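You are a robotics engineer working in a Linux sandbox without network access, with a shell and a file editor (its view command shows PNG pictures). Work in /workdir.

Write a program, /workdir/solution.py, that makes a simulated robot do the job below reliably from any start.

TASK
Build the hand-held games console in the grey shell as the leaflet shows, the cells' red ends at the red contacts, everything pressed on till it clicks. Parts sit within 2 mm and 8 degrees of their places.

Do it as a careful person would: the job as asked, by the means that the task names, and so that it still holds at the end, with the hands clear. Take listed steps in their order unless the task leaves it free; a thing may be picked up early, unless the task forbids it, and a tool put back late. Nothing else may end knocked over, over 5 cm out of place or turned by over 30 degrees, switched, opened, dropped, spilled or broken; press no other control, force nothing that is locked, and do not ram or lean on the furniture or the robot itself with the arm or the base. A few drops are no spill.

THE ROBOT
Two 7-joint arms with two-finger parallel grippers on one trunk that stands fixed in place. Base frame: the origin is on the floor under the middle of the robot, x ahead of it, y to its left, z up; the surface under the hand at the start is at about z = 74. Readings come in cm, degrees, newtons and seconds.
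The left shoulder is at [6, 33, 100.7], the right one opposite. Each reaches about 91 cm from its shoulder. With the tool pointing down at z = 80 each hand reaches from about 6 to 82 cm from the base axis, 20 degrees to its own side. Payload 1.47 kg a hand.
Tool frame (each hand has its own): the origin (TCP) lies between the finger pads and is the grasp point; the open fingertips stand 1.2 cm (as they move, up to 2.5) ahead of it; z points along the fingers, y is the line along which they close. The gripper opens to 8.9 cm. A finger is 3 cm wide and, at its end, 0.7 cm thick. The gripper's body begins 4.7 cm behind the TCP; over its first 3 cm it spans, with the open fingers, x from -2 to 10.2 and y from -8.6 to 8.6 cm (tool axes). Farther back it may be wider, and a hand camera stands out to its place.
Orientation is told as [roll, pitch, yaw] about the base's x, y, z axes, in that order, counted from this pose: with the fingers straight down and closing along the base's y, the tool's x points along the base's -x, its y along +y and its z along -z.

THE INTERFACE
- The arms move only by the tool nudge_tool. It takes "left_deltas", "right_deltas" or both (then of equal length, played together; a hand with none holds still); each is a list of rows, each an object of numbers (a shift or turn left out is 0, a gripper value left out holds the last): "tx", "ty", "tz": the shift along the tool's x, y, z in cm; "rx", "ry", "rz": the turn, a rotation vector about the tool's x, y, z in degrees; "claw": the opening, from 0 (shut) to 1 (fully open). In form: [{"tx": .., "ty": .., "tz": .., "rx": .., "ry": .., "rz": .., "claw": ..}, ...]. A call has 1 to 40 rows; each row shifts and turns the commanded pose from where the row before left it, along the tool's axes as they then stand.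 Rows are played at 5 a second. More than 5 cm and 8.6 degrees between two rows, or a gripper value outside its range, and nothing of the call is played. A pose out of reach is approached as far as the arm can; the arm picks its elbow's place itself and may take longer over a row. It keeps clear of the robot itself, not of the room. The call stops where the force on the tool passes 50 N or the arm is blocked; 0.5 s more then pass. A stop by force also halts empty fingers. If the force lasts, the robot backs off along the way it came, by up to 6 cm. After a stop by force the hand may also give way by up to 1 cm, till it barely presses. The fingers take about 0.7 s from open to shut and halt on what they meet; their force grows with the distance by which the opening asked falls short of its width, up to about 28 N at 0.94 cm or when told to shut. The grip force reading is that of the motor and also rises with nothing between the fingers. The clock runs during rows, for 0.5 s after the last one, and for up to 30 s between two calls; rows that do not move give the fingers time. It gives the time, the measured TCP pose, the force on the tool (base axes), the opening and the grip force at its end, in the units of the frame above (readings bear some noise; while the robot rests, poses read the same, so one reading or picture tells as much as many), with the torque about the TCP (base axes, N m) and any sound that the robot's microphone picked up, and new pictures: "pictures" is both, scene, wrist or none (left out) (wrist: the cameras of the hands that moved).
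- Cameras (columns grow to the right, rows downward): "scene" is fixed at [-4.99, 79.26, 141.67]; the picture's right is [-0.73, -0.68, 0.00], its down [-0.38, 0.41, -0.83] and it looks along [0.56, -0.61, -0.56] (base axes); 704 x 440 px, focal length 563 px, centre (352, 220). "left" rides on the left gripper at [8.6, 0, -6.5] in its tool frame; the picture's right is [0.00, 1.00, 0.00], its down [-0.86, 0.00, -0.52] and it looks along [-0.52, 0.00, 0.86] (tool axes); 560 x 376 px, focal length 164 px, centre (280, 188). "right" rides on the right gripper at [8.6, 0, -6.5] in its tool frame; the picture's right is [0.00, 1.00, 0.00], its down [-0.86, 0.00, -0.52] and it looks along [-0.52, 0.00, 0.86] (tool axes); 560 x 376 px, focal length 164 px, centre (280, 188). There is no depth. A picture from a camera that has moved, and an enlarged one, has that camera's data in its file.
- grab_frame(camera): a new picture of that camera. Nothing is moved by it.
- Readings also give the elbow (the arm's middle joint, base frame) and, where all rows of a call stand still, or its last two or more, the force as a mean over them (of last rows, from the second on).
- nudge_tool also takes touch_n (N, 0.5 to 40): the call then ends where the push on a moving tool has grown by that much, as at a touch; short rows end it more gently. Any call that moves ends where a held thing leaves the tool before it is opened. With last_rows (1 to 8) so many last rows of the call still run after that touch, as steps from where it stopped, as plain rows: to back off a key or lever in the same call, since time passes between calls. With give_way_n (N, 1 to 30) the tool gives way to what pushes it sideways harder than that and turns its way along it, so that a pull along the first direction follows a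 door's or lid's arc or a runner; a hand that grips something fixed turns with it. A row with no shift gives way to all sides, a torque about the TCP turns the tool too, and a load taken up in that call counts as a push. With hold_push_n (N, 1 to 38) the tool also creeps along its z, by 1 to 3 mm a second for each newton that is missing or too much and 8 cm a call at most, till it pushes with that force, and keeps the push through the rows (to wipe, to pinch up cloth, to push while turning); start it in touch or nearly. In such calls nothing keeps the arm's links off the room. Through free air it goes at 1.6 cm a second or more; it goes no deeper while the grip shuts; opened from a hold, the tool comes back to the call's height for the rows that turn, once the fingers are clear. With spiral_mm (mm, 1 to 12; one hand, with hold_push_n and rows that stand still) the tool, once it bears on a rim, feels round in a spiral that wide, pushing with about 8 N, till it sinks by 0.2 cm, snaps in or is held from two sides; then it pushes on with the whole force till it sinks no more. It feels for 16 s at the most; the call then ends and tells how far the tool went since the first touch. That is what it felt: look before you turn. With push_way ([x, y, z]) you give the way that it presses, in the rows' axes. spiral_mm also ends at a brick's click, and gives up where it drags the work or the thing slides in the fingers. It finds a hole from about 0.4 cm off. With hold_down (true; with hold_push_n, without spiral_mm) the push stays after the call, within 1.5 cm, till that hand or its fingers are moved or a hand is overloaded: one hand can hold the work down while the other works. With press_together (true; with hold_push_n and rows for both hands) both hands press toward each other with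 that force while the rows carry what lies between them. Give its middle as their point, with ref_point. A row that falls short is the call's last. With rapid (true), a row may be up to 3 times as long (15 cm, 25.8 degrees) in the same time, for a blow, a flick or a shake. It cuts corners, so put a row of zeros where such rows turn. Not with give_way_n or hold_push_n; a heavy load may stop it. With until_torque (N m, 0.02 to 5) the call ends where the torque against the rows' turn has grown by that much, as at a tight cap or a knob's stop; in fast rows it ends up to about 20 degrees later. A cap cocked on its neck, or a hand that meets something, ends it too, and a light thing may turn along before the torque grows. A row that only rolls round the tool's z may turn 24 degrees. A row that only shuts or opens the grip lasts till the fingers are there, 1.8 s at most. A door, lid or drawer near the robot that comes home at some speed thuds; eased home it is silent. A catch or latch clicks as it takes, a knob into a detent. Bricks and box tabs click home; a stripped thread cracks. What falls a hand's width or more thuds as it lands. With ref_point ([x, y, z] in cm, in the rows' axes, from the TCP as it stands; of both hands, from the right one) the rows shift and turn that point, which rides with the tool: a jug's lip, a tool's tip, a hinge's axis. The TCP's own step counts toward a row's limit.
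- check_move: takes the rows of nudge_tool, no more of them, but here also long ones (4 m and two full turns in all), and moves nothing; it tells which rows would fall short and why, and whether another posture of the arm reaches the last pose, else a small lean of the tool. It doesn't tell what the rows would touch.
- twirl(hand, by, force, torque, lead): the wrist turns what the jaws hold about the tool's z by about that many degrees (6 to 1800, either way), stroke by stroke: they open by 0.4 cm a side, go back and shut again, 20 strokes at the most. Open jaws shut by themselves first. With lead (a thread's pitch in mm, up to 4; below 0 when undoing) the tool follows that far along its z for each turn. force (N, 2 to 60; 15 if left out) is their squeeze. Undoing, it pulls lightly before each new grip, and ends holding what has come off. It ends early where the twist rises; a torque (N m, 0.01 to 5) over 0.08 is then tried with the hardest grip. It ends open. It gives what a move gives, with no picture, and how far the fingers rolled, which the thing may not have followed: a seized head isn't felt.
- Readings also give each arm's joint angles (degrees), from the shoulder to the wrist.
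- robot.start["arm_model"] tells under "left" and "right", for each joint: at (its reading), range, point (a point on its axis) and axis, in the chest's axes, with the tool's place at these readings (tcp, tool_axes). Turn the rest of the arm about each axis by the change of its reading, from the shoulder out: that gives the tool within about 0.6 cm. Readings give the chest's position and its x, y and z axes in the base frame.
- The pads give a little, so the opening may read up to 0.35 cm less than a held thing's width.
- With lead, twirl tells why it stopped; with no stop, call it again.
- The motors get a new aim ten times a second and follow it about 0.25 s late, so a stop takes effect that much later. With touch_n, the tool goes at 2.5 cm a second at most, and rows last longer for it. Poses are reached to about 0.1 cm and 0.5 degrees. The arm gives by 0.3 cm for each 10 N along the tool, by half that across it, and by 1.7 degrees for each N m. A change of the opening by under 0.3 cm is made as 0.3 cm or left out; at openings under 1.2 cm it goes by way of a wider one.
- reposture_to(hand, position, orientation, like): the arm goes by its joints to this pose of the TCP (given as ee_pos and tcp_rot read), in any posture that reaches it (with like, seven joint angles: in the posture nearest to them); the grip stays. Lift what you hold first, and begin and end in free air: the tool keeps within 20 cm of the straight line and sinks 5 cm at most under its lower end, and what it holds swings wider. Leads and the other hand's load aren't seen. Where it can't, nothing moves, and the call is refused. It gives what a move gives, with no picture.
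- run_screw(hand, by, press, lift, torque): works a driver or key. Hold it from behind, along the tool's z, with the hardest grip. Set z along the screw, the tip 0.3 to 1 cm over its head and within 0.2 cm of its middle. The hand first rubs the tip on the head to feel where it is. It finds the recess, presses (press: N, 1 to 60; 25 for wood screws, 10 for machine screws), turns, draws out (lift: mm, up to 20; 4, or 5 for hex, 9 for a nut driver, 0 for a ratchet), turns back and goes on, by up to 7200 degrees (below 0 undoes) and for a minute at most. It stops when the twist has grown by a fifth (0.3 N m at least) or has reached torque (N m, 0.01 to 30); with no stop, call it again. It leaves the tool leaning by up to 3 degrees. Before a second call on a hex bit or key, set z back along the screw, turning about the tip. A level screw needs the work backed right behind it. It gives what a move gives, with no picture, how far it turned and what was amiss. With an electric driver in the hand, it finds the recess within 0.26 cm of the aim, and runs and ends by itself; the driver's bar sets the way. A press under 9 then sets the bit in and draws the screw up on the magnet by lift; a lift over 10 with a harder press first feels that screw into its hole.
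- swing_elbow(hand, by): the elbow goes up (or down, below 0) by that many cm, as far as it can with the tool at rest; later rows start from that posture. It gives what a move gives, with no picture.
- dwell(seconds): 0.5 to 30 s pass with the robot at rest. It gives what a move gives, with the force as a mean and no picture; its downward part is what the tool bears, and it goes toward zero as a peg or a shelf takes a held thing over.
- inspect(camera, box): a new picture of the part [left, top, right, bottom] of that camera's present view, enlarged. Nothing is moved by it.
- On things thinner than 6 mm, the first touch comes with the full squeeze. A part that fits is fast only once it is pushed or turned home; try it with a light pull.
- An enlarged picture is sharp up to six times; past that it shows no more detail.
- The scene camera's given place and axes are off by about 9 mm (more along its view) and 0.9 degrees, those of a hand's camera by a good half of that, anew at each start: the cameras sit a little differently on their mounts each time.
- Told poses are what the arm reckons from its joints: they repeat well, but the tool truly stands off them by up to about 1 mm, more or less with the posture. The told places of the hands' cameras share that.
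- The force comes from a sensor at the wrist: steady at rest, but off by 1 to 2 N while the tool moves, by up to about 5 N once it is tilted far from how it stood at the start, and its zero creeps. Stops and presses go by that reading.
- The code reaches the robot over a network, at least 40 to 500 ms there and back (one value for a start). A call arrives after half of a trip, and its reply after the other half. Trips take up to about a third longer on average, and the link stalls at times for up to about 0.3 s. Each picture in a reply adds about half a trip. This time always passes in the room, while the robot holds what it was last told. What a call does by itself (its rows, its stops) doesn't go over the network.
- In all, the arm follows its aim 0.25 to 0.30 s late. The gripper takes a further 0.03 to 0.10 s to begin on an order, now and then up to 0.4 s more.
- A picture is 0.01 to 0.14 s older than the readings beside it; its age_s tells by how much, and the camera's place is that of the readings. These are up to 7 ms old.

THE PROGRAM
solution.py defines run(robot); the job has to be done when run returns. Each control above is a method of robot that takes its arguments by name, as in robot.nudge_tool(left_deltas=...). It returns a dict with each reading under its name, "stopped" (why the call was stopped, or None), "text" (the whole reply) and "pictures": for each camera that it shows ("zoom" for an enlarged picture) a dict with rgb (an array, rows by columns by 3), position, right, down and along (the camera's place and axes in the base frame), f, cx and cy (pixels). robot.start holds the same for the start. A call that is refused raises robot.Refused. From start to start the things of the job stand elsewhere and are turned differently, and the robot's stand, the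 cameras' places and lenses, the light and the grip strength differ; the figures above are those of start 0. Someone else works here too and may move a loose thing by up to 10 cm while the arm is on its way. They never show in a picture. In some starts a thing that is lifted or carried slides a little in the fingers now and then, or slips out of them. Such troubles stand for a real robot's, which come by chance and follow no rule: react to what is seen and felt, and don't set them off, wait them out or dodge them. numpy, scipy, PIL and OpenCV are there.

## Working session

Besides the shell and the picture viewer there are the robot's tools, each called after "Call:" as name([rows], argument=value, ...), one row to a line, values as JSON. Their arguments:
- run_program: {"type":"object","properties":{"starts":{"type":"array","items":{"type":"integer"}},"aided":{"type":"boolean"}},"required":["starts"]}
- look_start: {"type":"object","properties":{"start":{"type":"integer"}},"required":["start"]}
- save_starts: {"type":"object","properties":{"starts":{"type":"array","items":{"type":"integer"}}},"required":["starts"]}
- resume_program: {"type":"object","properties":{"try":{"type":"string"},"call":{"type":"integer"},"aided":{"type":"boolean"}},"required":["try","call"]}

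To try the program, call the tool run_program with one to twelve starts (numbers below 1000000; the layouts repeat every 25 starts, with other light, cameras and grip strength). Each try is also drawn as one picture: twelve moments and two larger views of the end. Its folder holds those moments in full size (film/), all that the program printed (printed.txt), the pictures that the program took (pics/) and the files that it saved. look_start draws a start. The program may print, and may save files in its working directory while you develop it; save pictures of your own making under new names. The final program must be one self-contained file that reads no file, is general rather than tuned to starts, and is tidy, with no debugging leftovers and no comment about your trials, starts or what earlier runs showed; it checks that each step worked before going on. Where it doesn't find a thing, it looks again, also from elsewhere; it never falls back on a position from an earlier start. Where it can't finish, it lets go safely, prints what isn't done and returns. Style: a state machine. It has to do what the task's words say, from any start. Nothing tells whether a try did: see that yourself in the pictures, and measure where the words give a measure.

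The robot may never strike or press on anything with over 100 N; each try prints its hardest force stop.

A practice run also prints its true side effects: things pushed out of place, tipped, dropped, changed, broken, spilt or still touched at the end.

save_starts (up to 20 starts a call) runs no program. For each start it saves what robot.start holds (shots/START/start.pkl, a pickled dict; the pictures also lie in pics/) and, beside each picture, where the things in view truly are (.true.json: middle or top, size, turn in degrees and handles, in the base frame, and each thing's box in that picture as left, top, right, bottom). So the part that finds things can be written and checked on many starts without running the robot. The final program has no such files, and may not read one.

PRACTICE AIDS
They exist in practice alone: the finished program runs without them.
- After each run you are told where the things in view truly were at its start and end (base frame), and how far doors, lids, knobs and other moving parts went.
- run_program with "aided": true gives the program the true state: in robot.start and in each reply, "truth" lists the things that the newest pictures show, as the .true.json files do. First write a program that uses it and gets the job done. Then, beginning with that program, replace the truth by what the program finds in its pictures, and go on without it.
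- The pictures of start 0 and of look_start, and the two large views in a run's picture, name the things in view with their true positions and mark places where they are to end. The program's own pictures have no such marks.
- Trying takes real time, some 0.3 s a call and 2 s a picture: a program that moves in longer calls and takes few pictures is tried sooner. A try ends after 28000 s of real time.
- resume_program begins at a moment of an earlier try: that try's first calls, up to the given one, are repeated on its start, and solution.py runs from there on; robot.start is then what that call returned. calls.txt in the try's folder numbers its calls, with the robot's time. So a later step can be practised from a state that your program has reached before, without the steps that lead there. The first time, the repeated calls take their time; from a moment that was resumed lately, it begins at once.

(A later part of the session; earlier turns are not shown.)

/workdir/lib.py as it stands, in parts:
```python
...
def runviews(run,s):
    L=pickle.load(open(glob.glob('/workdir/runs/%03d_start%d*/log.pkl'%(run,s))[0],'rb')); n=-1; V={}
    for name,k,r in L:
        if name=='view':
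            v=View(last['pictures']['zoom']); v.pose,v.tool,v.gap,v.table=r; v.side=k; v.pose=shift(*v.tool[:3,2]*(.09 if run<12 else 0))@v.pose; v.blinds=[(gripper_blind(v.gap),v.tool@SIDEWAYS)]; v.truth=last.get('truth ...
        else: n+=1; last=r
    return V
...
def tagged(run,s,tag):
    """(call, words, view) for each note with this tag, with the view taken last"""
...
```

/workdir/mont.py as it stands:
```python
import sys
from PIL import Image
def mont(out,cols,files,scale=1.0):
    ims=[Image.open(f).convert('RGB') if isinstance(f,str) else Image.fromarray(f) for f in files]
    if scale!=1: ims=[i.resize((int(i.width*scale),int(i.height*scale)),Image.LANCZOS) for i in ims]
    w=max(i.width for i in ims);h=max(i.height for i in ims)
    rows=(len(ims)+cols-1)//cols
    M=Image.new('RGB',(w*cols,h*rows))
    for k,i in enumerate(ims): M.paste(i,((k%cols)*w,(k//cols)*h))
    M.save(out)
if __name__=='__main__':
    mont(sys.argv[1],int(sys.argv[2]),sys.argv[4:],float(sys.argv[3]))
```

```bash
cd /workdir; cat dev/log.py; cat lib.py; cat sl.sh; cat ins.py; ls dev runs; cat dev/e6.py
```

```text
import pickle as _pk, time as _time
class _Log:
    def __init__(s,r): s._r=r; s.start=r.start; s.Refused=r.Refused; s.n=0; s.log=[('start',{},r.start)]; s.t=0; s.f=open('calls.log','w')
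    def __getattr__(s,name):
        def call(**k):
            t=_time.time(); s.n+=1
            try: r=getattr(s._r,name)(**k)
            except s.Refused as e:
                print('#%d %s REFUSED %s'%(s.n,name,e),file=s.f,flush=True); raise
            s.log.append((name,k,r)); s.t=r.get('time',s.t)
            h='left' if 'left_deltas' in k else 'right' if 'right_deltas' in k else k.get('hand')
            o={a:(round(b,2) if isinstance(b,float) else b) for a,b in k.items() if 'deltas' not in a and a not in('position','like','orientation','box','hand')}
            m='#%d t%.1f %s %s'%(s.n,s.t,name[:5],o or '')
            if h and h+'_ee_pos' in r:
                std=('time','left_','right_','chest','left joints','right joints','stops so far','truth')
                m+=' %s n%d %s %s F%s g%.2f/%.0f J3 %.0f J7 %.0f'%(h[0],len(k.get(h+'_deltas',[])),r[h+'_ee_pos'],r[h+'_tcp_rot'],r[h+'_wrist_force'],r[h+'_finger_gap'],r[h+'_grasp_force'],r[h+'_joint angles'][2],r[h+'_joint angles'][6])
                m+=' '+' | '.join(l for l in r['text'].split('\n') if not l.startswith(std))
            print(m,'rt%.1f'%(_time.time()-t),file=s.f,flush=True)
            return r
        return call
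    def note(s,*a): print('   >',*a,file=s.f,flush=True)
    def save(s): _pk.dump(s.log,open('log.pkl','wb'))
np.set_printoptions(precision=2,suppress=True,linewidth=170)
np.set_printoptions(precision=2,suppress=True,linewidth=170)
def run(robot):
    robot=_Log(robot)
    try: go(robot)
    finally: robot.save()
def show(T): return '[%.2f %.2f %.2f | %.1f %.1f %.1f]'%(*T[:3,3],*Rot.from_matrix(T[:3,:3]).as_rotvec(degrees=True))
def dump(job):
    b=job.bench
    return dict(hands=[(h.correction,h.table,h.told_offset) for h in job.hands],things=[(t.stance,t.base,t.fixed) for t in b.things],relief=b.relief.astype('f2'),inland=b.inland.astype('f2'),n=len(job.steps),shell=job.shell_set)
def drive(robot,job,state,stop=lambda job,state:False):
    S={}
    try:
        while state and not stop(job,state):
            if state.__name__=='choose': S[robot.n]=dump(job); robot.note('choose at',robot.n)
            try: state=state()
            except Mishap as e: robot.note('MISHAP',e); state=job.search
    finally: _pk.dump(S,open('states.pkl','wb'))
def resumed(robot,run,call):
    d='/workdir/runs/%s/'%run; S=_pk.load(open(d+'states.pkl','rb'))[call]; start=_pk.load(open(d+'log.pkl','rb'))[0][2]
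    now=robot.start; robot.start=start; job=Job(robot); b=job.bench; robot.n=call
    for h,x in zip(job.hands,S['hands']): h.correction,h.table,h.told_offset=x; h.play([{}])
    for t,x in zip(b.things,S['things']): t.stance,t.base,t.fixed=x
    b.relief,b.inland=S['relief'].astype(float),S['inland'].astype(float); job.steps=STEPS[len(STEPS)-S['n']:]; job.shell_set=S['shell']
    return job
import pickle,sys,time,glob,json
for f in sorted(glob.glob('/workdir/src/[0-8]*.py')): exec(compile(open(f).read(),f,'exec'))
from mont import mont
np.set_printoptions(precision=3,suppress=True,linewidth=170)
GAM=(255*(np.arange(256)/255)**0.6).astype('u1')
def draw(v,es,im=None):
    im=np.ascontiguousarray(GAM[v.rgb]) if im is None else im
    for e in es if isinstance(es,list) else [es]:
        if not e.count: continue
        o,w=e.match(np.zeros(e.count),1.5)
        for p,k in zip(e.uv,w): cv2.circle(im,tuple((p*16).astype(int)),18,(0,255,0) if k>.4 else (255,0,255),-1,cv2.LINE_AA,4)
    return im
def runlog(n):
    d=glob.glob('/workdir/runs/%03d_*'%n)[0]; return pickle.load(open(d+'/log.pkl','rb'))
def toolpose(r,side):
    return frame(r[side+'_ee_pos'],Rot.from_euler('xyz',r[side+'_tcp_rot'],degrees=True).as_matrix())@DOWN
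def dimjac(e,P,pose):
    J=np.zeros((e.count,len(P),7)); g=e.slope@pose[:3,:3]
    for j,(row,s) in enumerate(zip(e.rows,g)):
        k=int(row[6]); p=P[k]; L=int(row[7]); d=row[:2]-(p.x,p.y)
        if L: n=np.array([row[4],-row[3]])
        else:
            n=d-np.sign(d)*(p.hx-p.r,p.hy-p.r); n=n/(norm(n)+1e-9)
        J[j,k,0],J[j,k,1]=s[0],s[1]
        if L==ord('i'): J[j,k,6]=-s[:2]@n
        if p.r==p.hx==p.hy: J[j,k,2]=s[:2]@n
        else:
            J[j,k,2]=s[0]*np.sign(d[0]); J[j,k,3]=s[1]*np.sign(d[1])
        if L==ord('b'): J[j,k,4]=s[2]
        elif L: J[j,k,5]=s[2]
    return J.reshape(e.count,-1)
def survey_views(s,run=9):
    L=pickle.load(open('/workdir/runs/%03d_start%d/log.pkl'%(run,s),'rb')); cal={k:r for n,k,r in L if n=='cal'}
    off={h:L[0][2]['pictures'][h]['position']-(toolpose(L[0][2],h)@MOUNT)[:3,3] for h in cal}
    V=[];T={}
    for n,k,r in L:
        if n=='cal': continue
        for t in r.get('truth') or []: T[(t['name'],round(t['centre'][0]),round(t['centre'][1]))]=t
        if n=='inspect' and k['box'][1]==0:
            h=k['camera']; p=r['pictures']['zoom']; v=View(dict(p,position=p['position']-off[h]),cal[h]); v.blinds=[(gripper_blind(8.88),v.told@inv(MOUNT)@SIDEWAYS)]; V.append(v)
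    return V,list(T.values())
KIND={'grey console shell':'shell','green main board':'main','white key board':'white','purple key board':'purple','teal lithium cell':'cell','blue computer module':'module','black direction pad':'pad','red button':'red','yellow button':'yellow','orange grip cover':'orange','cream grip cover':'cream','black screen cover':'screen','grey thumb cap':'cap','cream cell rest':'rest'}
def runviews(run,s):
    L=pickle.load(open(glob.glob('/workdir/runs/%03d_start%d*/log.pkl'%(run,s))[0],'rb')); n=-1; V={}
    for name,k,r in L:
        if name=='view':
            v=View(last['pictures']['zoom']); v.pose,v.tool,v.gap,v.table=r; v.side=k; v.pose=shift(*v.tool[:3,2]*(.09 if run<12 else 0))@v.pose; v.blinds=[(gripper_blind(v.gap),v.tool@SIDEWAYS)]; v.truth=last.get('truth'); V[n]=v
        else: n+=1; last=r
    return V
def show(T): return '[%.2f %.2f %.2f | %.1f %.1f %.1f]'%(*T[:3,3],*Rot.from_matrix(T[:3,:3]).as_rotvec(degrees=True))
PAL=dict(table=(90,130,100),dark=(40,40,40),light=(230,230,230),cream=(230,210,160),green=(0,150,0),teal=(0,200,200),blue=(0,0,255),purple=(150,0,200),red=(255,0,0),yellow=(255,255,0),orange=(255,130,0),unseen=(0,0,0))
def labelpic(v): return np.array([PAL[c] for c in COLOURS],'u1')[colour_labels(v)]
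def tagged(run,s,tag):
    """(call, words, view) for each note with this tag, with the view taken last"""
    V=runviews(run,s); out=[]; n=None; title=None
    for l in open(glob.glob('/workdir/runs/%03d_start%d*/calls.log'%(run,s))[0]):
        w=l.split()
        if l[0]=='#' and w[2]=='inspe': n=int(w[0][1:])
        if w[0]=='>' and w[1]==tag: out.append((n,w[2:],V[n]))
    return out
#!/bin/bash
# sl.sh RUN START [from-pattern] : short log
f=$(ls -d runs/$(printf %03d $1)_start$2*)/calls.log
sed -e 's/ nudge / /' -e 's/stopped in row \([0-9]*\) ([a-z]* hand): the force on the tool changed by as much as was asked.*pose is now the measured one/TOUCH\1/' -e "s/{'rapid': True}/rapid/" -e 's/ J3 -\?[0-4] / /' -e 's/ rt[0-9.]*$//' -e "s/[{}',]//g" -e 's/; the commanded pose is now the measured one//' $f | grep -v ' inspe '
import sys,re,glob
L=open(glob.glob('runs/%03d_start%s*/calls.log'%(int(sys.argv[1]),sys.argv[2]))[0]).read().split('\n'); o=''
for i,l in enumerate(L):
    w=l.split()
    if not w: continue
    if w[0]=='>':
        k=w[1]
        if k=='=====': print(o); o=L[i-2].split()[0]+' '+' '.join(w[2:])+':'
        elif k in('touch','low','spiral'): o+=' %s %s'%(k,l[l.index('[')+1:l.index('|')].strip().replace(' ',','))
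        elif k=='push': o+=' %sN(%s) %s'%(w[2],re.search(r'F\[.*, (.*?)\]',L[i-1])[1],l[l.index('[')+1:l.index('|')].split()[2])+(' '+L[i-1].split('heard:')[1].split(' rt')[0].split('|')[0].upper() if 'heard' in L[i-1] else '')
        elif k=='after': o+=' after %s %s'%(w[2],l[l.index('[')+1:l.index('|')].strip().replace(' ',','))
        elif k in('MISHAP','NOT','search','tip'): o+=' <'+l[5:110]+'>'
    elif 'heard' in l and 'hold_push' not in l: o+=' {%s %s}'%(w[0],l.split('heard:')[1].split(' rt')[0])
print(o)
dev:
dimfit.py
e1.py
e2.py
e3.py
e4.py
e5.py
e6.py
kin.py
log.py
m0.py
t_plan.py
t_survey.py
xlib.py

runs:
002_start1
003_start0
004_start0
005_start0
006_start0
007_start0
009_start1
009_start10
009_start11
009_start3
009_start4
009_start6
009_start7
009_start9
010_start0
010_start1
010_start3
010_start4
011_start1
011_start4
011_start6
011_start7
def go(robot):
    job=Job(robot)
    drive(robot,job,job.survey,lambda j,s:j.shell_set)
    hand=job.plan.hand; seat=job.seat()
    T=min((seat@holding(GRIPS['cell']._replace(width=0,tip=0),t) for t in (0,180)),key=lambda T:job.planner.strain(hand,T))
    job.go(hand,raised(T,4),1.25); v=hand.look(carry(seat,np.c_[5*CORNERS,np.zeros(4)]))
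    f=fit(v,KINDS['shell'].body,job.bench.shell.base,seat,(.5,.5,0,0,0,3),(1,1,0,0,0,5)); T=f.pose@inv(job.bench.shell.base)@T; job.bench.place_shell(f.pose)
    for h in (2.45,2.15,1.85,1.55):
        hand.move(raised(T,h-.28),.3); hand.grip(3.5); robot.note('tip',hand.pose[2,3]-74-tip_reach(hand.gap),'gap',hand.gap); hand.grip(1.3)
    hand.move(raised(T,4))
    drive(robot,job,job.choose,lambda j,s:robot.n>450)
```

```bash
cd /workdir; ls runs/011_start1 runs/011_start1/film; ls v | head -80; cat dev/dimfit.py; python ins.py 11 1; python ins.py 11 7
```

```text
runs/011_start1:
calls.log
calls.txt
film
film.png
log.pkl
pics
printed.txt
solution.py
states.pkl

runs/011_start1/film:
00_0s.png
01_54s.png
02_76s.png
03_95s.png
04_119s.png
05_154s.png
06_193s.png
07_246s.png
08_333s.png
09_394s.png
10_489s.png
11_596s.png
a.png
b.png
c.png
from lib import *
def refine(P,items,rounds=(4,3,2,1.5,1.2,1),zs=.01,free='xyXYbtw',step=.15):
    """items: [view, base, rest, blinds]"""
    P=list(P)
    for w in rounds:
        B=Body(P,step); nd=7*len(P); N=nd+6*len(items); terms=[]
        for k,(v,base,rest,bl) in enumerate(items):
            e=Edges(v,B,base@rest,.3,bl); J=np.zeros((e.count,N)); J[:,:nd]=dimjac(e,P,base@rest); J[:,nd+6*k:nd+6*k+6]=e.jacobian(base); terms.append((e,J))
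        st=np.r_[np.tile([1/.1**2 if c in free else 1e9 for c in 'xyXYbtw'],len(P)),np.tile([1,1,1/zs**2]+[1/.0002**2]*2+[100],len(items))]
        bias=np.zeros(N); bias[nd+2::6]=[it.z0-it[1][2,3] if hasattr(it,'z0') else 74-it[1][2,3] for it in items]
        d=settle(terms,st,bias,(w,w))
        for k,p in enumerate(P):
            a=d[7*k:7*k+7]; c=p.r==p.hx==p.hy
            P[k]=p._replace(x=p.x+a[0],y=p.y+a[1],hx=p.hx+a[2],hy=p.hy+(a[2] if c else a[3]),r=p.r+(a[2] if c else 0),z0=p.z0+(a[5] if p.z0==p.z1 else a[4]),z1=p.z1+a[5],wall=p.wall+a[6])
        for k,it in enumerate(items): it[1]=it[1]@twist(d[nd+6*k:nd+6*k+6])
    print(np.round([e.match(np.zeros(e.count),1.2)[1].mean() for e,_ in terms],2),'z',np.round([it[1][2,3] for it in items],2))
    for p in P: print('   ',' '.join('%.2f'%v for v in p[:7]),p.edges,'%.2f'%p.wall if p.wall else '')
    return P
 <tip 2.408492855834881 gap 3.4> <tip 2.200719257107613 gap 3.43> <tip 1.920856421128648 gap 3.56> <tip 1.5945239398926647 gap 3.48>
#49 left cell seat left 0.1: low -0.01,0.02,1.29 touch 0.01,-0.06,0.61 6N(4.6) 0.50 12N(9.8) -0.04  SNAP after 0.75 -0.27,-0.00,-0.67
> right cell seat left 0.7: low 0.00,-0.07,1.28 touch -0.09,-0.04,0.62 6N(5.7) 0.54 12N(8.5) -0.01  SNAP after 0.77 -0.03,-0.08,-0.13
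> main board stage left 3.1:
#102 main board seat left 0.6: touch -0.03,-0.02,0.45 6N(7.2) -0.10 12N(9.8) -0.11 20N(18.2) -0.13 30N(30.3) -0.14 spiral 0.13,0.13,-0.17 after 0.78 0.18,0.06,0.16
> computer module seat right 1.3: touch -0.04,-0.04,0.28 6N(5.3) 0.08 12N(12.6) 0.05 20N(19.4) -0.05  SNAP after 0.82 -0.28,0.22,0.16
> white key board seat left 1.3: touch 0.04,0.05,-0.01 6N(4.6) -0.02 12N(10.4) -0.02 20N(18.8) -0.07 30N(29.4) -0.07 spiral 0.18,0.41,-0.03 after 0.41 0.19,0.09,0.12
> purple key board seat right 0.5: touch -0.03,0.03,-0.03 6N(6.5) -0.07 12N(10.5) -0.05 20N(18.2) -0.06 30N(28.4) -0.07 spiral -0.46,0.25,-0.05 after 0.5 -0.05,0.15,0.21
> yellow button stage left 0.3:
#195 yellow button seat left 0.9: touch 0.05,-0.05,-0.07 6N(5.0) -0.18  SNAP after 0.72 0.17,0.14,-0.08
> red button stage left 1.0:
#222 red button seat left 1.4: touch 0.00,-0.05,0.28 6N(4.3) -0.15  SNAP after 0.73 0.06,0.15,-0.08
> direction pad seat left 0.5: touch -0.05,-0.04,0.38 6N(4.2) 0.36 12N(12.3) 0.35 20N(20.4) 0.25 30N(29.8) -0.28  SNAP after 0.65 0.17,0.29,-0.12
> orange grip cover seat left 0.3: touch 0.02,-0.05,0.01 6N(5.2) -0.03 12N(11.9) -0.06 20N(18.0) -0.17  SNAP after 0.72 0.09,0.12,-0.13
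> cream grip cover seat right 0.7: touch -0.00,0.02,0.05 6N(5.1) 0.00 12N(11.5) -0.02 20N(18.9) -0.15  SNAP after 0.84 -0.18,0.32,0.00
> screen cover seat right 0.6: touch -0.02,-0.01,0.10 6N(4.9) 0.08 12N(10.3) 0.04 20N(20.0) 0.01 30N(29.0) -0.12  SNAP after 0.8 -0.23,0.24,-0.10
> left thumb cap seat left 0.3: touch -0.06,-0.08,0.34 6N(6.6) -0.05 12N(11.6) -0.15  SNAP after 0.58 0.06,0.33,0.20
> right thumb cap seat right 0.3: touch -0.05,0.03,0.02 6N(6.3) -0.03 12N(12.5) -0.14  SNAP after 0.7 -0.08,0.18,-0.04
 <tip 2.57375359278113 gap 3.47> <tip 2.283753592781138 gap 3.47> <tip 1.799244988033439 gap 3.54> <tip 1.5292449880334287 gap 3.54>
#50 left cell seat left 0.7: low 0.01,-0.00,1.22 touch 0.01,0.01,0.63 6N(6.0) 0.52 12N(9.9) -0.01  SNAP after 0.76 0.12,0.06,-0.19
> right cell seat left 0.7: low 0.03,0.01,1.30 touch -0.04,-0.04,0.61 6N(6.3) 0.44 12N(8.6) -0.06  SNAP after 0.87 0.14,0.04,-0.21
> main board seat left 0.7: touch 0.01,0.00,-0.06 6N(5.6) -0.07 12N(11.7) -0.07 20N(19.3) -0.09 30N(28.8) -0.11 spiral -0.51,0.07,-0.17 after 0.59 0.08,-0.04,0.12
> computer module seat right 1.0: touch 0.04,-0.07,0.13 6N(6.3) 0.06 12N(11.7) 0.04 20N(20.6) -0.07  SNAP after 0.77 0.08,-0.05,0.20
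> white key board seat left 1.1: <MISHAP stopped in row 8 (right hand): the arm was blocked (forearm on something outside); the commanded p> <search [(0.81, 'upright', array([62.42, 22.93]))]>
> white key board seat left 1.1: <MISHAP stopped in row 2 (right hand): the arm was blocked (forearm on something outside); the commanded p> <search [(0.82, 'upright', array([62.42, 22.91]))]>
> white key board seat left 1.1: <MISHAP stopped in row 2 (right hand): the arm was blocked (forearm on something outside); the commanded p> <search [(0.81, 'upright', array([62.41, 22.92])), (0.37, 'upright', array([53.99, 41.48]))]>
> white key board seat left 1.1: <MISHAP stopped in row 2 (right hand): the arm was blocked (forearm on something outside); the commanded p> <search [(0.8, 'upright', array([62.4 , 22.93])), (0.36, 'upright', array([53.99, 41.5 ]))]>
> white key board seat left 1.1: <MISHAP stopped in row 2 (right hand): the arm was blocked (forearm on something outside); the commanded p> <search [(0.8, 'upright', array([62.4 , 22.91]))]>
> white key board seat left 1.1: <MISHAP stopped in row 2 (right hand): the arm was blocked (forearm on something outside); the commanded p> <search [(0.79, 'upright', array([62.4 , 22.92]))]>
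> white key board seat left 1.1: <MISHAP stopped in row 2 (right hand): the arm was blocked (forearm on something outside); the commanded p> <search [(0.8, 'upright', array([62.4 , 22.92]))]>
> white key board seat left 1.1: <MISHAP stopped in row 2 (right hand): the arm was blocked (forearm on something outside); the commanded p> <search [(0.8, 'upright', array([62.4 , 22.91])), (0.36, 'upright', array([53.95, 41.48]))]>
> white key board seat left 1.1: <MISHAP stopped in row 2 (right hand): the arm was blocked (forearm on something outside); the commanded p> <search [(0.81, 'upright', array([62.4 , 22.92]))]>
> white key board seat left 1.1: <MISHAP stopped in row 2 (right hand): the arm was blocked (forearm on something outside); the commanded p> <search [(0.8, 'upright', array([62.41, 22.9 ]))]>
> white key board seat left 1.1: <MISHAP stopped in row 2 (right hand): the arm was blocked (forearm on something outside); the commanded p> <search [(0.8, 'upright', array([62.4, 22.9]))]>
> white key board seat left 1.1: <MISHAP stopped in row 2 (right hand): the arm was blocked (forearm on something outside); the commanded p> <search [(0.8, 'upright', array([62.4, 22.9]))]>
> white key board seat left 1.1: <MISHAP stopped in row 2 (right hand): the arm was blocked (forearm on something outside); the commanded p> <search [(0.82, 'upright', array([62.43, 22.92]))]>
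> white key board seat left 1.1: <MISHAP stopped in row 2 (right hand): the arm was blocked (forearm on something outside); the commanded p> <search [(0.81, 'upright', array([62.41, 22.97])), (0.36, 'upright', array([54.  , 41.55]))]>
> white key board seat left 1.1: <MISHAP stopped in row 2 (right hand): the arm was blocked; the commanded pose is now the measured one> <search [(0.8, 'upright', array([62.42, 22.97]))]>
> white key board seat left 1.1: <MISHAP stopped in row 2 (right hand): the arm was blocked (forearm on something outside); the commanded p> <search [(0.82, 'upright', array([62.42, 22.96]))]>
> white key board seat left 1.1: <MISHAP stopped in row 2 (right hand): the arm was blocked (forearm on something outside); the commanded p> <search [(0.81, 'upright', array([62.42, 22.96]))]>
> white key board seat left 1.1: <MISHAP stopped in row 2 (right hand): the arm was blocked (forearm on something outside); the commanded p> <search [(0.8, 'upright', array([62.42, 22.96]))]>
> white key board seat left 1.1: <MISHAP stopped in row 3 (right hand): the arm was blocked (forearm on something outside); the commanded p> <search [(0.8, 'upright', array([62.42, 22.96]))]>
> white key board seat left 1.1: <MISHAP stopped in row 2 (right hand): the arm was blocked (forearm on something outside); the commanded p> <search [(0.81, 'upright', array([62.42, 22.93]))]>
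> white key board seat left 1.1: touch 0.01,0.03,-0.04 6N(5.1) -0.05 12N(13.8) -0.08 20N(19.8) -0.09 30N(29.5) -0.10 spiral -0.48,0.17,-0.08 after 0.33 -0.18,0.26,-0.00
> purple key board stage right 2.5:
#224 purple key board seat right 0.7: touch 0.02,-0.06,-0.03 6N(6.0) -0.05 12N(11.3) -0.08 20N(20.5) -0.06 30N(30.1) -0.07 spiral -0.08,-0.29,-0.07 after 0.5 -0.07,-0.23,0.34
> yellow button stage right 0.4:
#255 yellow button seat right 0.8: touch 0.02,0.01,-0.08 6N(5.9) -0.10 12N(11.2) -0.22  SNAP  after 0.72 -0.22,-0.13,-0.01
> red button stage right 0.2: <MISHAP stopped in row 1 (right hand): the held thing left the tool; the commanded pose is now the measure> <search [(0.86, 'lying', array([ 44.3 , -13.65])), (0.72, 'upright', array([ 44.42, -13.76])), (0.56, 'lyi>
> red button stage right 0.0:
#292 red button seat right 1.1: touch 0.06,-0.04,-0.07 6N(6.1) -0.10 12N(11.0) -0.19  SNAP  after 0.67 -0.15,-0.14,-0.09
> direction pad seat left 1.7: touch -0.04,-0.01,0.34 6N(6.0) -0.06 12N(12.4) -0.08 20N(18.8) -0.19  SNAP  after 0.71 -0.16,-0.04,-0.10
> orange grip cover seat left 1.0: touch -0.01,0.03,0.02 6N(5.6) -0.00 12N(11.8) -0.02 20N(18.3) -0.14  SNAP  after 0.8 -0.17,0.22,-0.08
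> cream grip cover seat right 0.8: touch -0.10,0.02,-0.01 6N(4.5) -0.02 12N(11.2) -0.03 20N(20.1) -0.05 30N(28.9) -0.18  SNAP  after 0.77 -0.25,-0.23,0.03
> screen cover stage right 1.6:
#377 screen cover seat right 0.5: touch -0.09,-0.04,0.06 6N(4.4) 0.04 12N(11.9) 0.02 20N(18.8) -0.02 30N(29.6) -0.13  SNAP  after 0.74 -0.32,-0.34,-0.00
> left thumb cap seat right 0.4: touch 0.01,-0.00,0.34 6N(5.5) -0.04 12N(11.9) -0.14  SNAP  after 0.62 -0.11,-0.17,0.04
> right thumb cap seat left 0.7: touch -0.02,0.07,0.35 6N(9.1) -0.07 12N(11.3) -0.16  SNAP  after 0.8 -0.15,0.19,-0.05
```

View /workdir/start0/pics/000_scene.png

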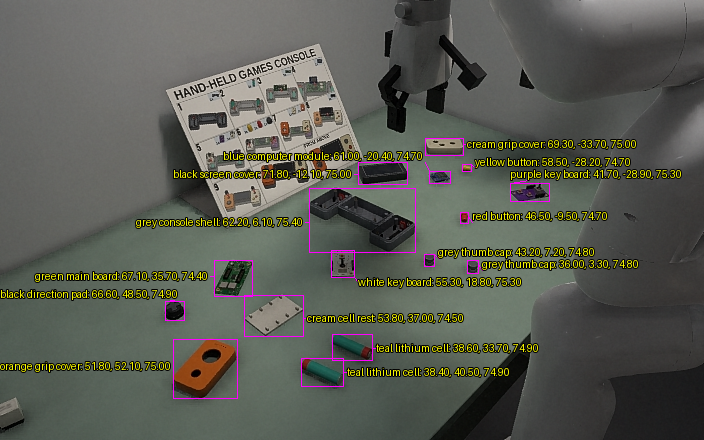

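```bash
cd /workdir; cat runs/011_start1/printed.txt | head; ./sl.sh 11 1 | head -120 | cut -c1-210
```

```text
#1 t2.6 rapid r n10 [42.01 -20.01 96.99] [-0.1 0.1 179.8] F[-0.1 -0.3 0.1] g8.88/0 J7 21 
#5 t5.0 rapid r n4 [52.94 -19.96 95.98] [0.2 10.0 180.0] F[-0.3 -0.1 -0.4] g8.88/0 J3 -5 J7 19 
#7 t6.6 rapid r n4 [65.99 -20.05 94.44] [0.0 25.9 180.0] F[0.2 0.1 -0.8] g8.88/0 J3 -6 J7 20 
#9 t8.8 rapid r n7 [43.94 -31.94 96.88] [-0.1 0.2 169.4] F[-0.4 -0.6 -0.2] g8.88/0 J3 -13 J7 16 
#10 t11.4 rapid l n10 [42.03 8.01 97.03] [-0.1 -0.3 -179.8] F[0.1 0.0 -0.3] g8.88/0 J3 13 J7 34 
#14 t13.4 rapid l n4 [52.99 7.97 96.02] [0.3 10.4 -179.9] F[0.1 0.0 0.2] g8.88/0 J3 11 J7 34 
#16 t15.2 rapid l n4 [65.95 7.95 94.37] [0.0 26.1 179.8] F[0.0 -0.1 0.0] g8.88/0 J3 6 J7 40 
#18 t17.7 rapid l n8 [65.89 38.02 94.44] [0.0 25.8 -179.9] F[0.0 -0.2 0.1] g8.88/0 J3 5 J7 -8 
#20 t19.3 rapid l n4 [52.91 37.95 95.91] [-0.1 10.4 180.0] F[0.0 -0.2 -0.1] g8.88/0 J7 -8 
#22 t20.8 rapid l n4 [41.93 37.99 97.0] [-0.1 0.3 -179.9] F[-0.1 -0.1 0.4] g8.88/0 J7 -9 
   > shell upright [65.13 4.74 74.00 | -0.0 0.0 -91.1]
   > cell lying [48.90 38.30 74.00 | 0.0 -0.0 14.1]
   > cell lying [55.67 26.08 74.00 | -0.0 -0.0 -18.6]
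   > main upright [84.00 43.25 74.00 | 0.0 0.0 137.2]
   > module upright [61.41 -30.17 74.00 | -0.0 -0.0 -39.3]
   > white upright [62.54 36.03 74.00 | -0.0 -0.0 132.3]
   > purple upright [53.63 -4.51 74.00 | -0.0 -0.0 -92.3]
   > yellow lying [51.32 9.74 74.00 | -0.0 -0.0 -101.2]
   > red lying [46.70 -1.57 74.00 | 0.0 0.0 -153.8]
   > pad upright [56.59 7.68 74.00 | -0.0 0.0 14.1]
   > orange upright [61.87 53.13 74.00 | 0.0 0.0 -19.6]
   > cream upright [64.99 -19.32 74.00 | 0.0 -0.0 38.3]
   > screen upright [50.86 -26.88 74.00 | 0.0 0.0 128.0]
   > cap upright [71.49 -32.34 74.00 | -0.0 -0.0 -0.0]
   > cap upright [42.97 28.63 74.00 | -0.0 0.0 -0.0]
   > rest upright [54.91 23.58 74.00 | 0.0 -0.0 71.9]
   > choose at 23
#24 t54.4 rapid l n13 [66.66 4.56 80.97] [0.2 0.3 88.8] F[-0.1 0.1 0.1] g7.29/0 J3 17 J7 -59 
   > relocate shell [(0.83 0.66) (0.83 0.66)] [0.02 0.09 0.00 | 0.0 0.0 -0.0]
#26 t56.4  l n4 [66.89 4.67 79.48] [-0.2 0.0 88.8] F[-0.1 -0.1 0.0] g7.29/0 J3 16 J7 -59 
#27 t58.2 touch_n: 6 l n6 [66.84 4.66 76.93] [-0.2 0.0 88.7] F[-0.1 -0.1 0.2] g7.29/0 J3 16 J7 -58 
#28 t59.8  l n1 [66.89 4.69 76.98] [0.2 0.3 88.9] F[-0.2 0.0 -0.1] g5.81/28 J3 16 J7 -59 
   > grasp off [-0.00 0.03 -0.11 | -0.2 0.3 -0.1]
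#29 t60.8  l n2 [66.9 4.69 78.41] [0.1 0.3 88.9] F[0.0 -0.2 -1.2] g5.81/28 J3 16 J7 -59 
#30 t64.9 rapid l n17 [37.67 4.12 78.9] [0.0 0.1 89.7] F[0.0 -0.2 -1.1] g5.81/28 J3 26 J7 -41 
#31 t66.1  l n3 [37.73 3.93 77.43] [0.4 0.3 90.2] F[-0.1 0.0 -1.1] g5.81/28 J3 25 J7 -40 
#32 t67.8 touch_n: 3 l n4 [37.72 4.01 76.95] [0.4 0.3 90.3] F[0.0 0.0 -0.1] g5.81/28 J3 24 J7 -39 stopped in row 4 (left hand): the force on the tool changed by as much as was asked; the commanded pose now lies
   > set down at -0.023882672124472037
#33 t68.8  l n1 [37.72 4.01 76.95] [0.4 0.4 90.3] F[-0.1 0.1 -0.1] g7.32/0 J3 24 J7 -39 
#34 t70.3  l n4 [37.65 3.96 79.9] [0.3 0.4 90.2] F[-0.1 0.0 0.1] g7.32/0 J3 27 J7 -42 
#35 t72.9 rapid l n10 [36.0 12.51 80.81] [0.1 0.0 -179.9] F[-0.2 0.0 0.0] g1.24/0 J3 26 J7 32 
#37 t75.2  l n7 [35.96 12.51 78.8] [0.1 0.0 -179.9] F[0.0 -0.2 0.1] g1.24/0 J3 26 J7 35 
#38 t76.2  l n1 [35.96 12.52 78.8] [0.1 0.0 -179.5] F[-0.1 -0.1 0.1] g3.40/0 J3 26 J7 35 
   > tip 2.408492855834881 gap 3.4
#39 t77.2  l n1 [35.96 12.52 78.8] [0.1 0.0 -179.4] F[-0.1 -0.2 0.1] g1.27/0 J3 26 J7 35 
#40 t78.1  l n1 [36.02 12.45 78.57] [0.1 0.0 -180.0] F[-0.1 -0.1 -0.1] g1.27/0 J3 26 J7 35 
#41 t79.1  l n1 [35.92 12.42 78.59] [-0.2 0.1 -179.9] F[-0.1 -0.5 0.1] g3.43/0 J3 26 J7 36 
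   > tip 2.200719257107613 gap 3.43
#42 t80.2  l n1 [35.92 12.42 78.59] [-0.2 0.1 -179.9] F[-0.2 -0.2 0.2] g1.24/0 J3 26 J7 36 
#43 t81.2  l n2 [36.01 12.47 78.34] [-0.2 0.1 -179.9] F[0.0 -0.2 0.2] g1.24/0 J3 25 J7 36 
#44 t82.2  l n1 [35.98 12.48 78.3] [-0.3 0.1 -179.9] F[-0.2 -0.1 -0.6] g3.56/0 J3 25 J7 36 
   > tip 1.920856421128648 gap 3.56
#45 t83.2  l n1 [35.99 12.48 78.3] [-0.3 0.1 -179.9] F[-0.2 -0.2 0.2] g1.27/0 J3 25 J7 36 
#46 t84.3  l n2 [36.02 12.5 78.0] [0.4 0.0 -180.0] F[-0.1 -0.2 0.2] g1.27/0 J3 25 J7 35 
#47 t85.5  l n1 [36.02 12.5 77.98] [0.4 -0.1 -180.0] F[-0.3 -0.1 -0.6] g3.48/0 J3 25 J7 35 
   > tip 1.5945239398926647 gap 3.48
#48 t86.7  l n1 [36.03 12.49 77.98] [0.4 -0.1 -180.0] F[0.1 -0.1 0.1] g1.32/0 J3 25 J7 35 
#49 t87.8  l n2 [35.93 12.39 80.74] [-0.2 0.1 -179.9] F[-0.3 0.2 0.3] g1.32/0 J3 26 J7 33 
   > choose at 49
   > ===== left cell seat left 0.1
#50 t90.9 rapid l n12 [48.76 38.36 80.89] [0.1 -0.2 -165.5] F[-0.2 -0.1 0.2] g3.32/0 J7 8 
   > relocate cell [(0.91 0.72) (0.91 0.72)] [0.03 -0.08 -0.00 | 0.0 0.0 -0.1]
#52 t92.7  l n3 [48.92 38.18 79.54] [0.0 0.3 -166.1] F[-0.3 -0.2 0.1] g3.32/0 J7 8 
#53 t94.6 touch_n: 6 l n6 [48.94 38.33 76.98] [0.1 -0.2 -166.1] F[-0.5 -0.2 0.4] g3.32/0 J7 8 
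#54 t95.6  l n1 [48.93 38.32 76.98] [0.1 -0.2 -166.1] F[-0.6 -0.1 0.1] g1.81/27 J7 8 
   > grasp off [-0.00 -0.09 -0.01 | -0.1 -0.2 0.0]
#55 t96.7  l n2 [48.95 38.32 78.48] [0.1 -0.2 -166.1] F[-0.2 -0.1 -0.2] g1.81/28 J7 7 
#56 t100.5 rapid l n16 [35.92 12.43 82.09] [0.1 -0.2 -179.9] F[-0.1 -0.2 -0.3] g1.81/28 J3 24 J7 31 
   > held cell 0.67 139 [-0.05 -0.03 -0.00 | 0.0 -0.2 -0.3]
   > shell 0.52 681 [-0.10 0.00 0.00 | 0.0 -0.0 0.3] z 74.00
#58 t102.2  l n4 [35.96 12.47 80.61] [0.1 -0.1 -179.8] F[-0.2 0.0 -0.3] g1.81/28 J3 24 J7 33 
   > held cell 0.61 138 [0.00 0.00 -0.00 | 0.0 -0.1 0.0]
   > shell 0.53 592 [0.04 -0.01 0.01 | -0.0 -0.0 -0.3] z 74.01
#60 t103.6  l n3 [35.9 12.45 79.8] [-0.2 0.3 -179.9] F[-0.2 -0.3 -0.3] g1.81/28 J3 25 J7 34 
   > entry [-0.04 0.02 2.53 | 0.3 -0.2 0.2]
#61 t105.5 touch_n: 3 l n6 [35.95 12.49 78.56] [0.5 0.0 179.6] F[-0.4 -0.1 -0.3] g1.81/28 J3 24 J7 34 
   > low [-0.01 0.02 1.29 | -0.4 0.1 -0.3]
#62 t106.5  l n1 [35.94 12.49 78.56] [0.5 0.0 179.6] F[-0.3 0.0 0.1] g2.19/0 J3 24 J7 34 
#63 t107.9  l n4 [35.94 12.44 81.02] [0.5 0.1 179.6] F[-0.4 -0.1 -0.2] g2.19/0 J3 24 J7 31 
#65 t109.1  l n1 [35.94 12.44 81.02] [0.5 0.0 179.6] F[-0.3 0.0 0.0] g0.00/22 J3 24 J7 31 
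#66 t111.6 touch_n: 3 l n12 [35.93 12.41 79.18] [0.1 0.0 -179.9] F[0.0 -0.1 0.2] g0.00/22 J3 24 J7 34 stopped in row 10 (left hand): the force on the tool changed by as much as was asked; the commanded pose now
   > touch [0.01 -0.06 0.61 | -0.1 0.0 -0.1]
#67 t113.2 hold_push_n: 6 l n5 [35.99 12.36 79.07] [0.2 0.2 -179.9] F[-1.4 -0.5 4.6] g0.00/22 J3 24 J7 35 
   > push 6 [0.09 -0.12 0.50 | -0.2 -0.2 -0.1]
#68 t114.9 hold_push_n: 12 l n5 [36.01 12.36 78.53] [0.1 0.1 -179.9] F[-2.9 0.4 9.8] g0.00/23 J3 24 J7 35 heard: snap
   > push 12 [0.10 -0.11 -0.04 | -0.1 -0.1 -0.1]
#69 t116.5  l n5 [35.9 12.42 81.68] [0.1 0.1 -179.9] F[-0.2 -0.3 0.1] g0.00/21 J3 24 J7 32 
   > after 0.75 198 [-0.27 -0.00 -0.67 | -0.0 -0.0 -0.4]
   > choose at 70
   > ===== right cell seat left 0.7
#71 t119.4 rapid l n10 [55.65 26.01 80.96] [0.0 0.0 161.4] F[-0.2 -0.1 0.1] g3.27/0 J3 11 J7 -7 
   > relocate cell [(0.81 0.71) (0.81 0.71)] [0.00 -0.35 0.40 | -0.0 0.0 0.3]
#73 t121.2  l n3 [55.56 25.77 79.96] [0.0 0.0 161.9] F[-0.1 -0.1 0.0] g3.27/0 J3 10 J7 -6 
#74 t123.1 touch_n: 6 l n6 [55.52 25.83 77.35] [0.0 -0.1 161.4] F[-0.5 0.0 -0.1] g3.27/0 J3 10 J7 -6 
#75 t124.1  l n1 [55.52 25.83 77.36] [0.0 0.0 161.5] F[-0.3 0.1 0.1] g1.84/28 J3 10 J7 -6 
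   > grasp off [-0.07 -0.07 0.01 | 0.0 0.0 0.2]
#76 t125.2  l n2 [55.52 25.79 78.91] [0.0 0.0 161.5] F[-0.2 -0.2 -0.4] g1.81/28 J3 10 J7 -6 
#77 t129.6 rapid l n19 [35.91 -4.52 82.07] [0.2 0.0 -179.9] F[-0.2 -0.1 -0.4] g1.81/28 J3 24 J7 58 
   > held cell 0.6 137 [-0.20 0.01 0.00 | 0.0 1.1 0.2]
   > shell 0.58 682 [-0.00 0.03 0.00 | 0.0 -0.0 -0.2] z 74.01
#79 t131.2  l n4 [36.18 -4.6 80.71] [0.1 -0.7 -179.9] F[-0.3 -0.1 -0.3] g1.81/28 J3 24 J7 58 
   > held cell 0.55 139 [0.25 0.01 -0.00 | -0.0 -0.1 0.2]
   > shell 0.52 592 [0.00 -0.02 0.00 | -0.0 -0.0 -0.1] z 74.02
#81 t132.9  l n4 [35.72 -4.44 79.76] [-0.4 -1.0 -179.9] F[-0.2 0.0 -0.5] g1.81/28 J3 23 J7 59 
   > entry [-0.17 0.08 2.50 | 0.4 0.0 0.1]
#82 t134.7 touch_n: 3 l n6 [35.9 -4.55 78.54] [0.3 -1.1 179.6] F[-0.5 0.1 -0.4] g1.81/28 J3 23 J7 59 
   > low [0.00 -0.07 1.28 | -0.3 0.1 -0.4]
#83 t135.8  l n1 [35.91 -4.55 78.53] [0.3 -1.1 179.6] F[-0.6 0.1 0.2] g2.19/0 J3 23 J7 59 
#84 t137.2  l n4 [35.98 -4.49 81.05] [0.4 -1.1 179.6] F[-0.5 0.0 -0.1] g2.19/0 J3 24 J7 57 
#86 t138.4  l n1 [35.97 -4.48 81.02] [0.3 -1.1 179.6] F[-0.3 0.0 0.0] g0.00/22 J3 24 J7 57 
#87 t141.0 touch_n: 3 l n12 [35.94 -4.56 79.19] [0.0 -0.8 -179.9] F[-0.2 -0.1 -0.1] g0.00/21 J3 23 J7 59 stopped in row 10 (left hand): the force on the tool changed by as much as was asked; the commanded pose 
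   > touch [-0.09 -0.04 0.62 | -0.0 0.8 0.3]
#88 t142.6 hold_push_n: 6 l n5 [35.93 -4.63 79.11] [0.1 -0.6 -179.9] F[-0.9 0.6 5.7] g0.00/22 J3 23 J7 60 
   > push 6 [-0.09 -0.12 0.54 | -0.1 0.6 0.3]
#89 t144.2 hold_push_n: 12 l n5 [35.97 -4.69 78.56] [0.2 -0.4 -180.0] F[-2.9 1.0 8.5] g0.00/22 J3 22 J7 60 heard: snap
   > push 12 [-0.03 -0.19 -0.01 | -0.2 0.4 0.2]
#90 t145.9  l n5 [35.96 -4.53 81.54] [0.3 -0.3 -179.9] F[-0.1 -0.2 0.0] g0.00/22 J3 24 J7 58 
   > after 0.77 190 [-0.03 -0.08 -0.13 | 0.0 -0.0 0.0]
   > choose at 91
   > ===== main board stage left 3.1
```

View /workdir/runs/011_start1/film.png

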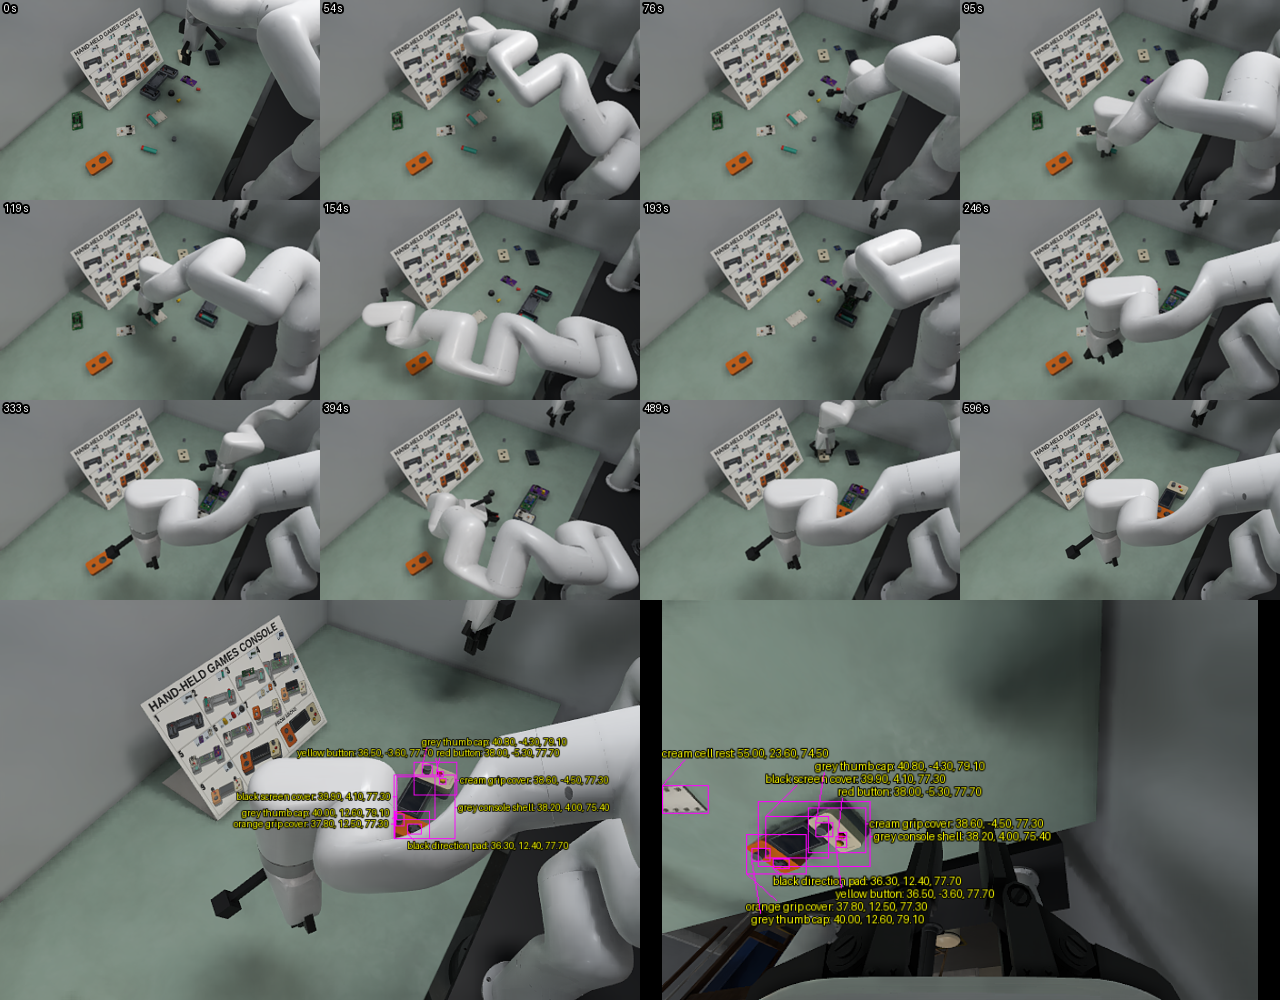

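```bash
cd /workdir; cat t.py | head -60; python - <<'E'
from lib import *
V=runviews(11,1); print(len(V)); 
n,w,v=tagged(11,1,'relocate')[1]; print(n,w,v.truth)
S=pickle.load(open('runs/011_start1/states.pkl','rb')); print(list(S))
E
```

```text
from lib import *
R=[x for s in (1,4,6,7) for x in tagged(11,s,'relocate')]; Z={}
for n,w,v in R:
    name=w[0]; k=KINDS[name]; ts=[t for t in v.truth if KIND.get(t['name'])==name]
    if not ts: continue
    t=min(ts,key=lambda t:norm(np.array(t['centre'])-v.tool[:3,3]))
    if t['foot_top_z'][0]>74.05 or v.tool[2,2]>-.95 or (t['tilt']>50 and name!='cell'): continue
    rest=k.stances['lying' if name=='cell' else 'upright']
    B=shift(*t['centre'][:2],74)@spin('z',t['yaw']+(90 if name=='cell' else 0))
    f=fit(v,k.body,B@rest,B,(.15,.15,0,0,0,1),(1,1,0,0,0,3)); g=fit(v,k.body,f.pose,B,(.05,.05,.1,0,0,0),(1,1,1,0,0,3))
    Z.setdefault(name,[]).append(((g.pose@inv(rest))[2,3]-74,(v.tool[:3,:3].T@((f.pose@inv(rest))[:3,3]-B[:3,3]))[0],f.score))
for k,z in Z.items(): z=np.array(z)[:6]; print('%7s'%k,'z',z[:,0].round(2),'x',z[:,1].round(2),'score %.2f'%z[:,2].mean())
for s in (1,7):
    b=Bench(74); out=[]
    for (n,w,v),step in zip(tagged(11,s,'after'),STEPS):
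        t=[t for t in v.truth if 'shell' in t['name']]
        if t: b.place_shell(shift(*t[0]['centre'][:2],74)@spin('z',t[0]['yaw']))
        th=[t for t in b.loose() if t.name==step.kind][0]; seat=b.named(step.parent).base@step.seat
        f=fit(v,b.assembly().body,b.shell.base,seat,(.2,.2,0,0,0,1),(1,1,0,0,0,3),[(th.kind.body,seat@th.rest)]); b.place_shell(f.pose); seat=b.named(step.parent).base@step.seat
        g=fit(v,th.kind.body,seat@th.rest,seat,(.15,.15,0,0,0,1),(1,1,0,0,0,3),[(b.assembly().body,f.pose)] if step.kind=='cell' else [])
        d=v.tool[:3,:3].T@((g.pose@inv(th.rest))[:3,3]-seat[:3,3]); out.append('%s %.2f/%.2f (%.2f,%.2f)'%(step.kind,f.score,g.score,d[0],d[1]))
        th.fixed=inv(b.shell.base)@seat; th.base=seat
    print(s,'; '.join(out))
76
51 ['cell', '[(0.91,', '0.72),', '(0.91,', '0.72)]', '[0.03', '-0.08', '-0.00', '|', '0.0', '0.0', '-0.1]'] [{'name': 'grey console shell', 'centre': [35.9, 3.9, 75.4], 'size': [22.6, 9.2, 2.8], 'yaw': -90.0, 'tilt': 0, 'foot_top_z': [74.0, 76.8]}, {'name': 'green main board', 'centre': [84.1, 43.2, 74.4], 'size': [9.6, 4.6, 0.9], 'yaw': 137.0, 'tilt': 0, 'foot_top_z': [74.0, 74.9]}, {'name': 'white key board', 'centre': [62.6, 36.0, 75.3], 'size': [4.4, 7.8, 2.7], 'yaw': 132.0, 'tilt': 0, 'foot_top_z': [74.0, 76.7]}, {'name': 'purple key board', 'centre': [53.7, -4.5, 75.3], 'size': [4.4, 7.8, 2.7], 'yaw': -93.0, 'tilt': 0, 'foot_top_z': [74.0, 76.7]}, {'name': 'teal lithium cell', 'centre': [55.7, 25.7, 75.3], 'size': [1.8, 6.5, 1.8], 'yaw': -108.0, 'tilt': 0, 'foot_top_z': [74.4, 76.2]}, {'name': 'teal lithium cell', 'centre': [49.0, 38.3, 74.9], 'size': [1.8, 6.5, 1.8], 'yaw': -76.0, 'tilt': 0, 'foot_top_z': [74.0, 75.8]}, {'name': 'blue computer module', 'centre': [61.3, -30.1, 74.7], 'size': [4.0,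 3.6, 1.3], 'yaw': -40.0, 'tilt': 0, 'foot_top_z': [74.0, 75.3]}, {'name': 'black direction pad', 'centre': [56.8, 7.6, 74.9], 'size': [3.2, 3.2, 1.9], 'yaw': -165.0, 'tilt': 0, 'foot_top_z': [74.0, 75.9]}, {'name': 'red button', 'centre': [46.8, -1.6, 74.7], 'size': [1.6, 1.6, 1.9], 'yaw': -151.0, 'tilt': 97, 'foot_top_z': [73.8, 75.6]}, {'name': 'yellow button', 'centre': [51.4, 9.7, 74.7], 'size': [1.6, 1.6, 1.9], 'yaw': -101.0, 'tilt': 97, 'foot_top_z': [73.8, 75.6]}, {'name': 'orange grip cover', 'centre': [62.0, 53.2, 75.0], 'size': [5.6, 9.2, 1.9], 'yaw': -20.0, 'tilt': 0, 'foot_top_z': [74.0, 75.9]}, {'name': 'cream grip cover', 'centre': [64.9, -19.3, 75.0], 'size': [5.6, 9.2, 1.9], 'yaw': 38.0, 'tilt': 0, 'foot_top_z': [74.0, 75.9]}, {'name': 'black screen cover', 'centre': [50.8, -26.8, 75.0], 'size': [11.0, 5.8, 1.9], 'yaw': 128.0, 'tilt': 0, 'foot_top_z': [74.0, 75.9]}, {'name': 'grey thumb cap', 'centre': [43.0, 28.6, 74.8], 'size': [2.0, 2.0, 1.6], 'yaw': 36.0, 'tilt': 0, 'foot_top_z': [74.0, 75.6]}, {'name': 'grey thumb cap', 'centre': [71.4, -32.3, 74.8], 'size': [2.0, 2.0, 1.6], 'yaw': -29.0, 'tilt': 0, 'foot_top_z': [74.0, 75.6]}, {'name': 'cream cell rest', 'centre': [55.0, 23.6, 74.5], 'size': [8.4, 5.6, 1.0], 'yaw': -108.0, 'tilt': 0, 'foot_top_z': [74.0, 75.0]}]
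[49, 70, 91, 102, 122, 141, 162, 183, 195, 211, 222, 238, 257, 275, 294, 313, 331, 349]
```

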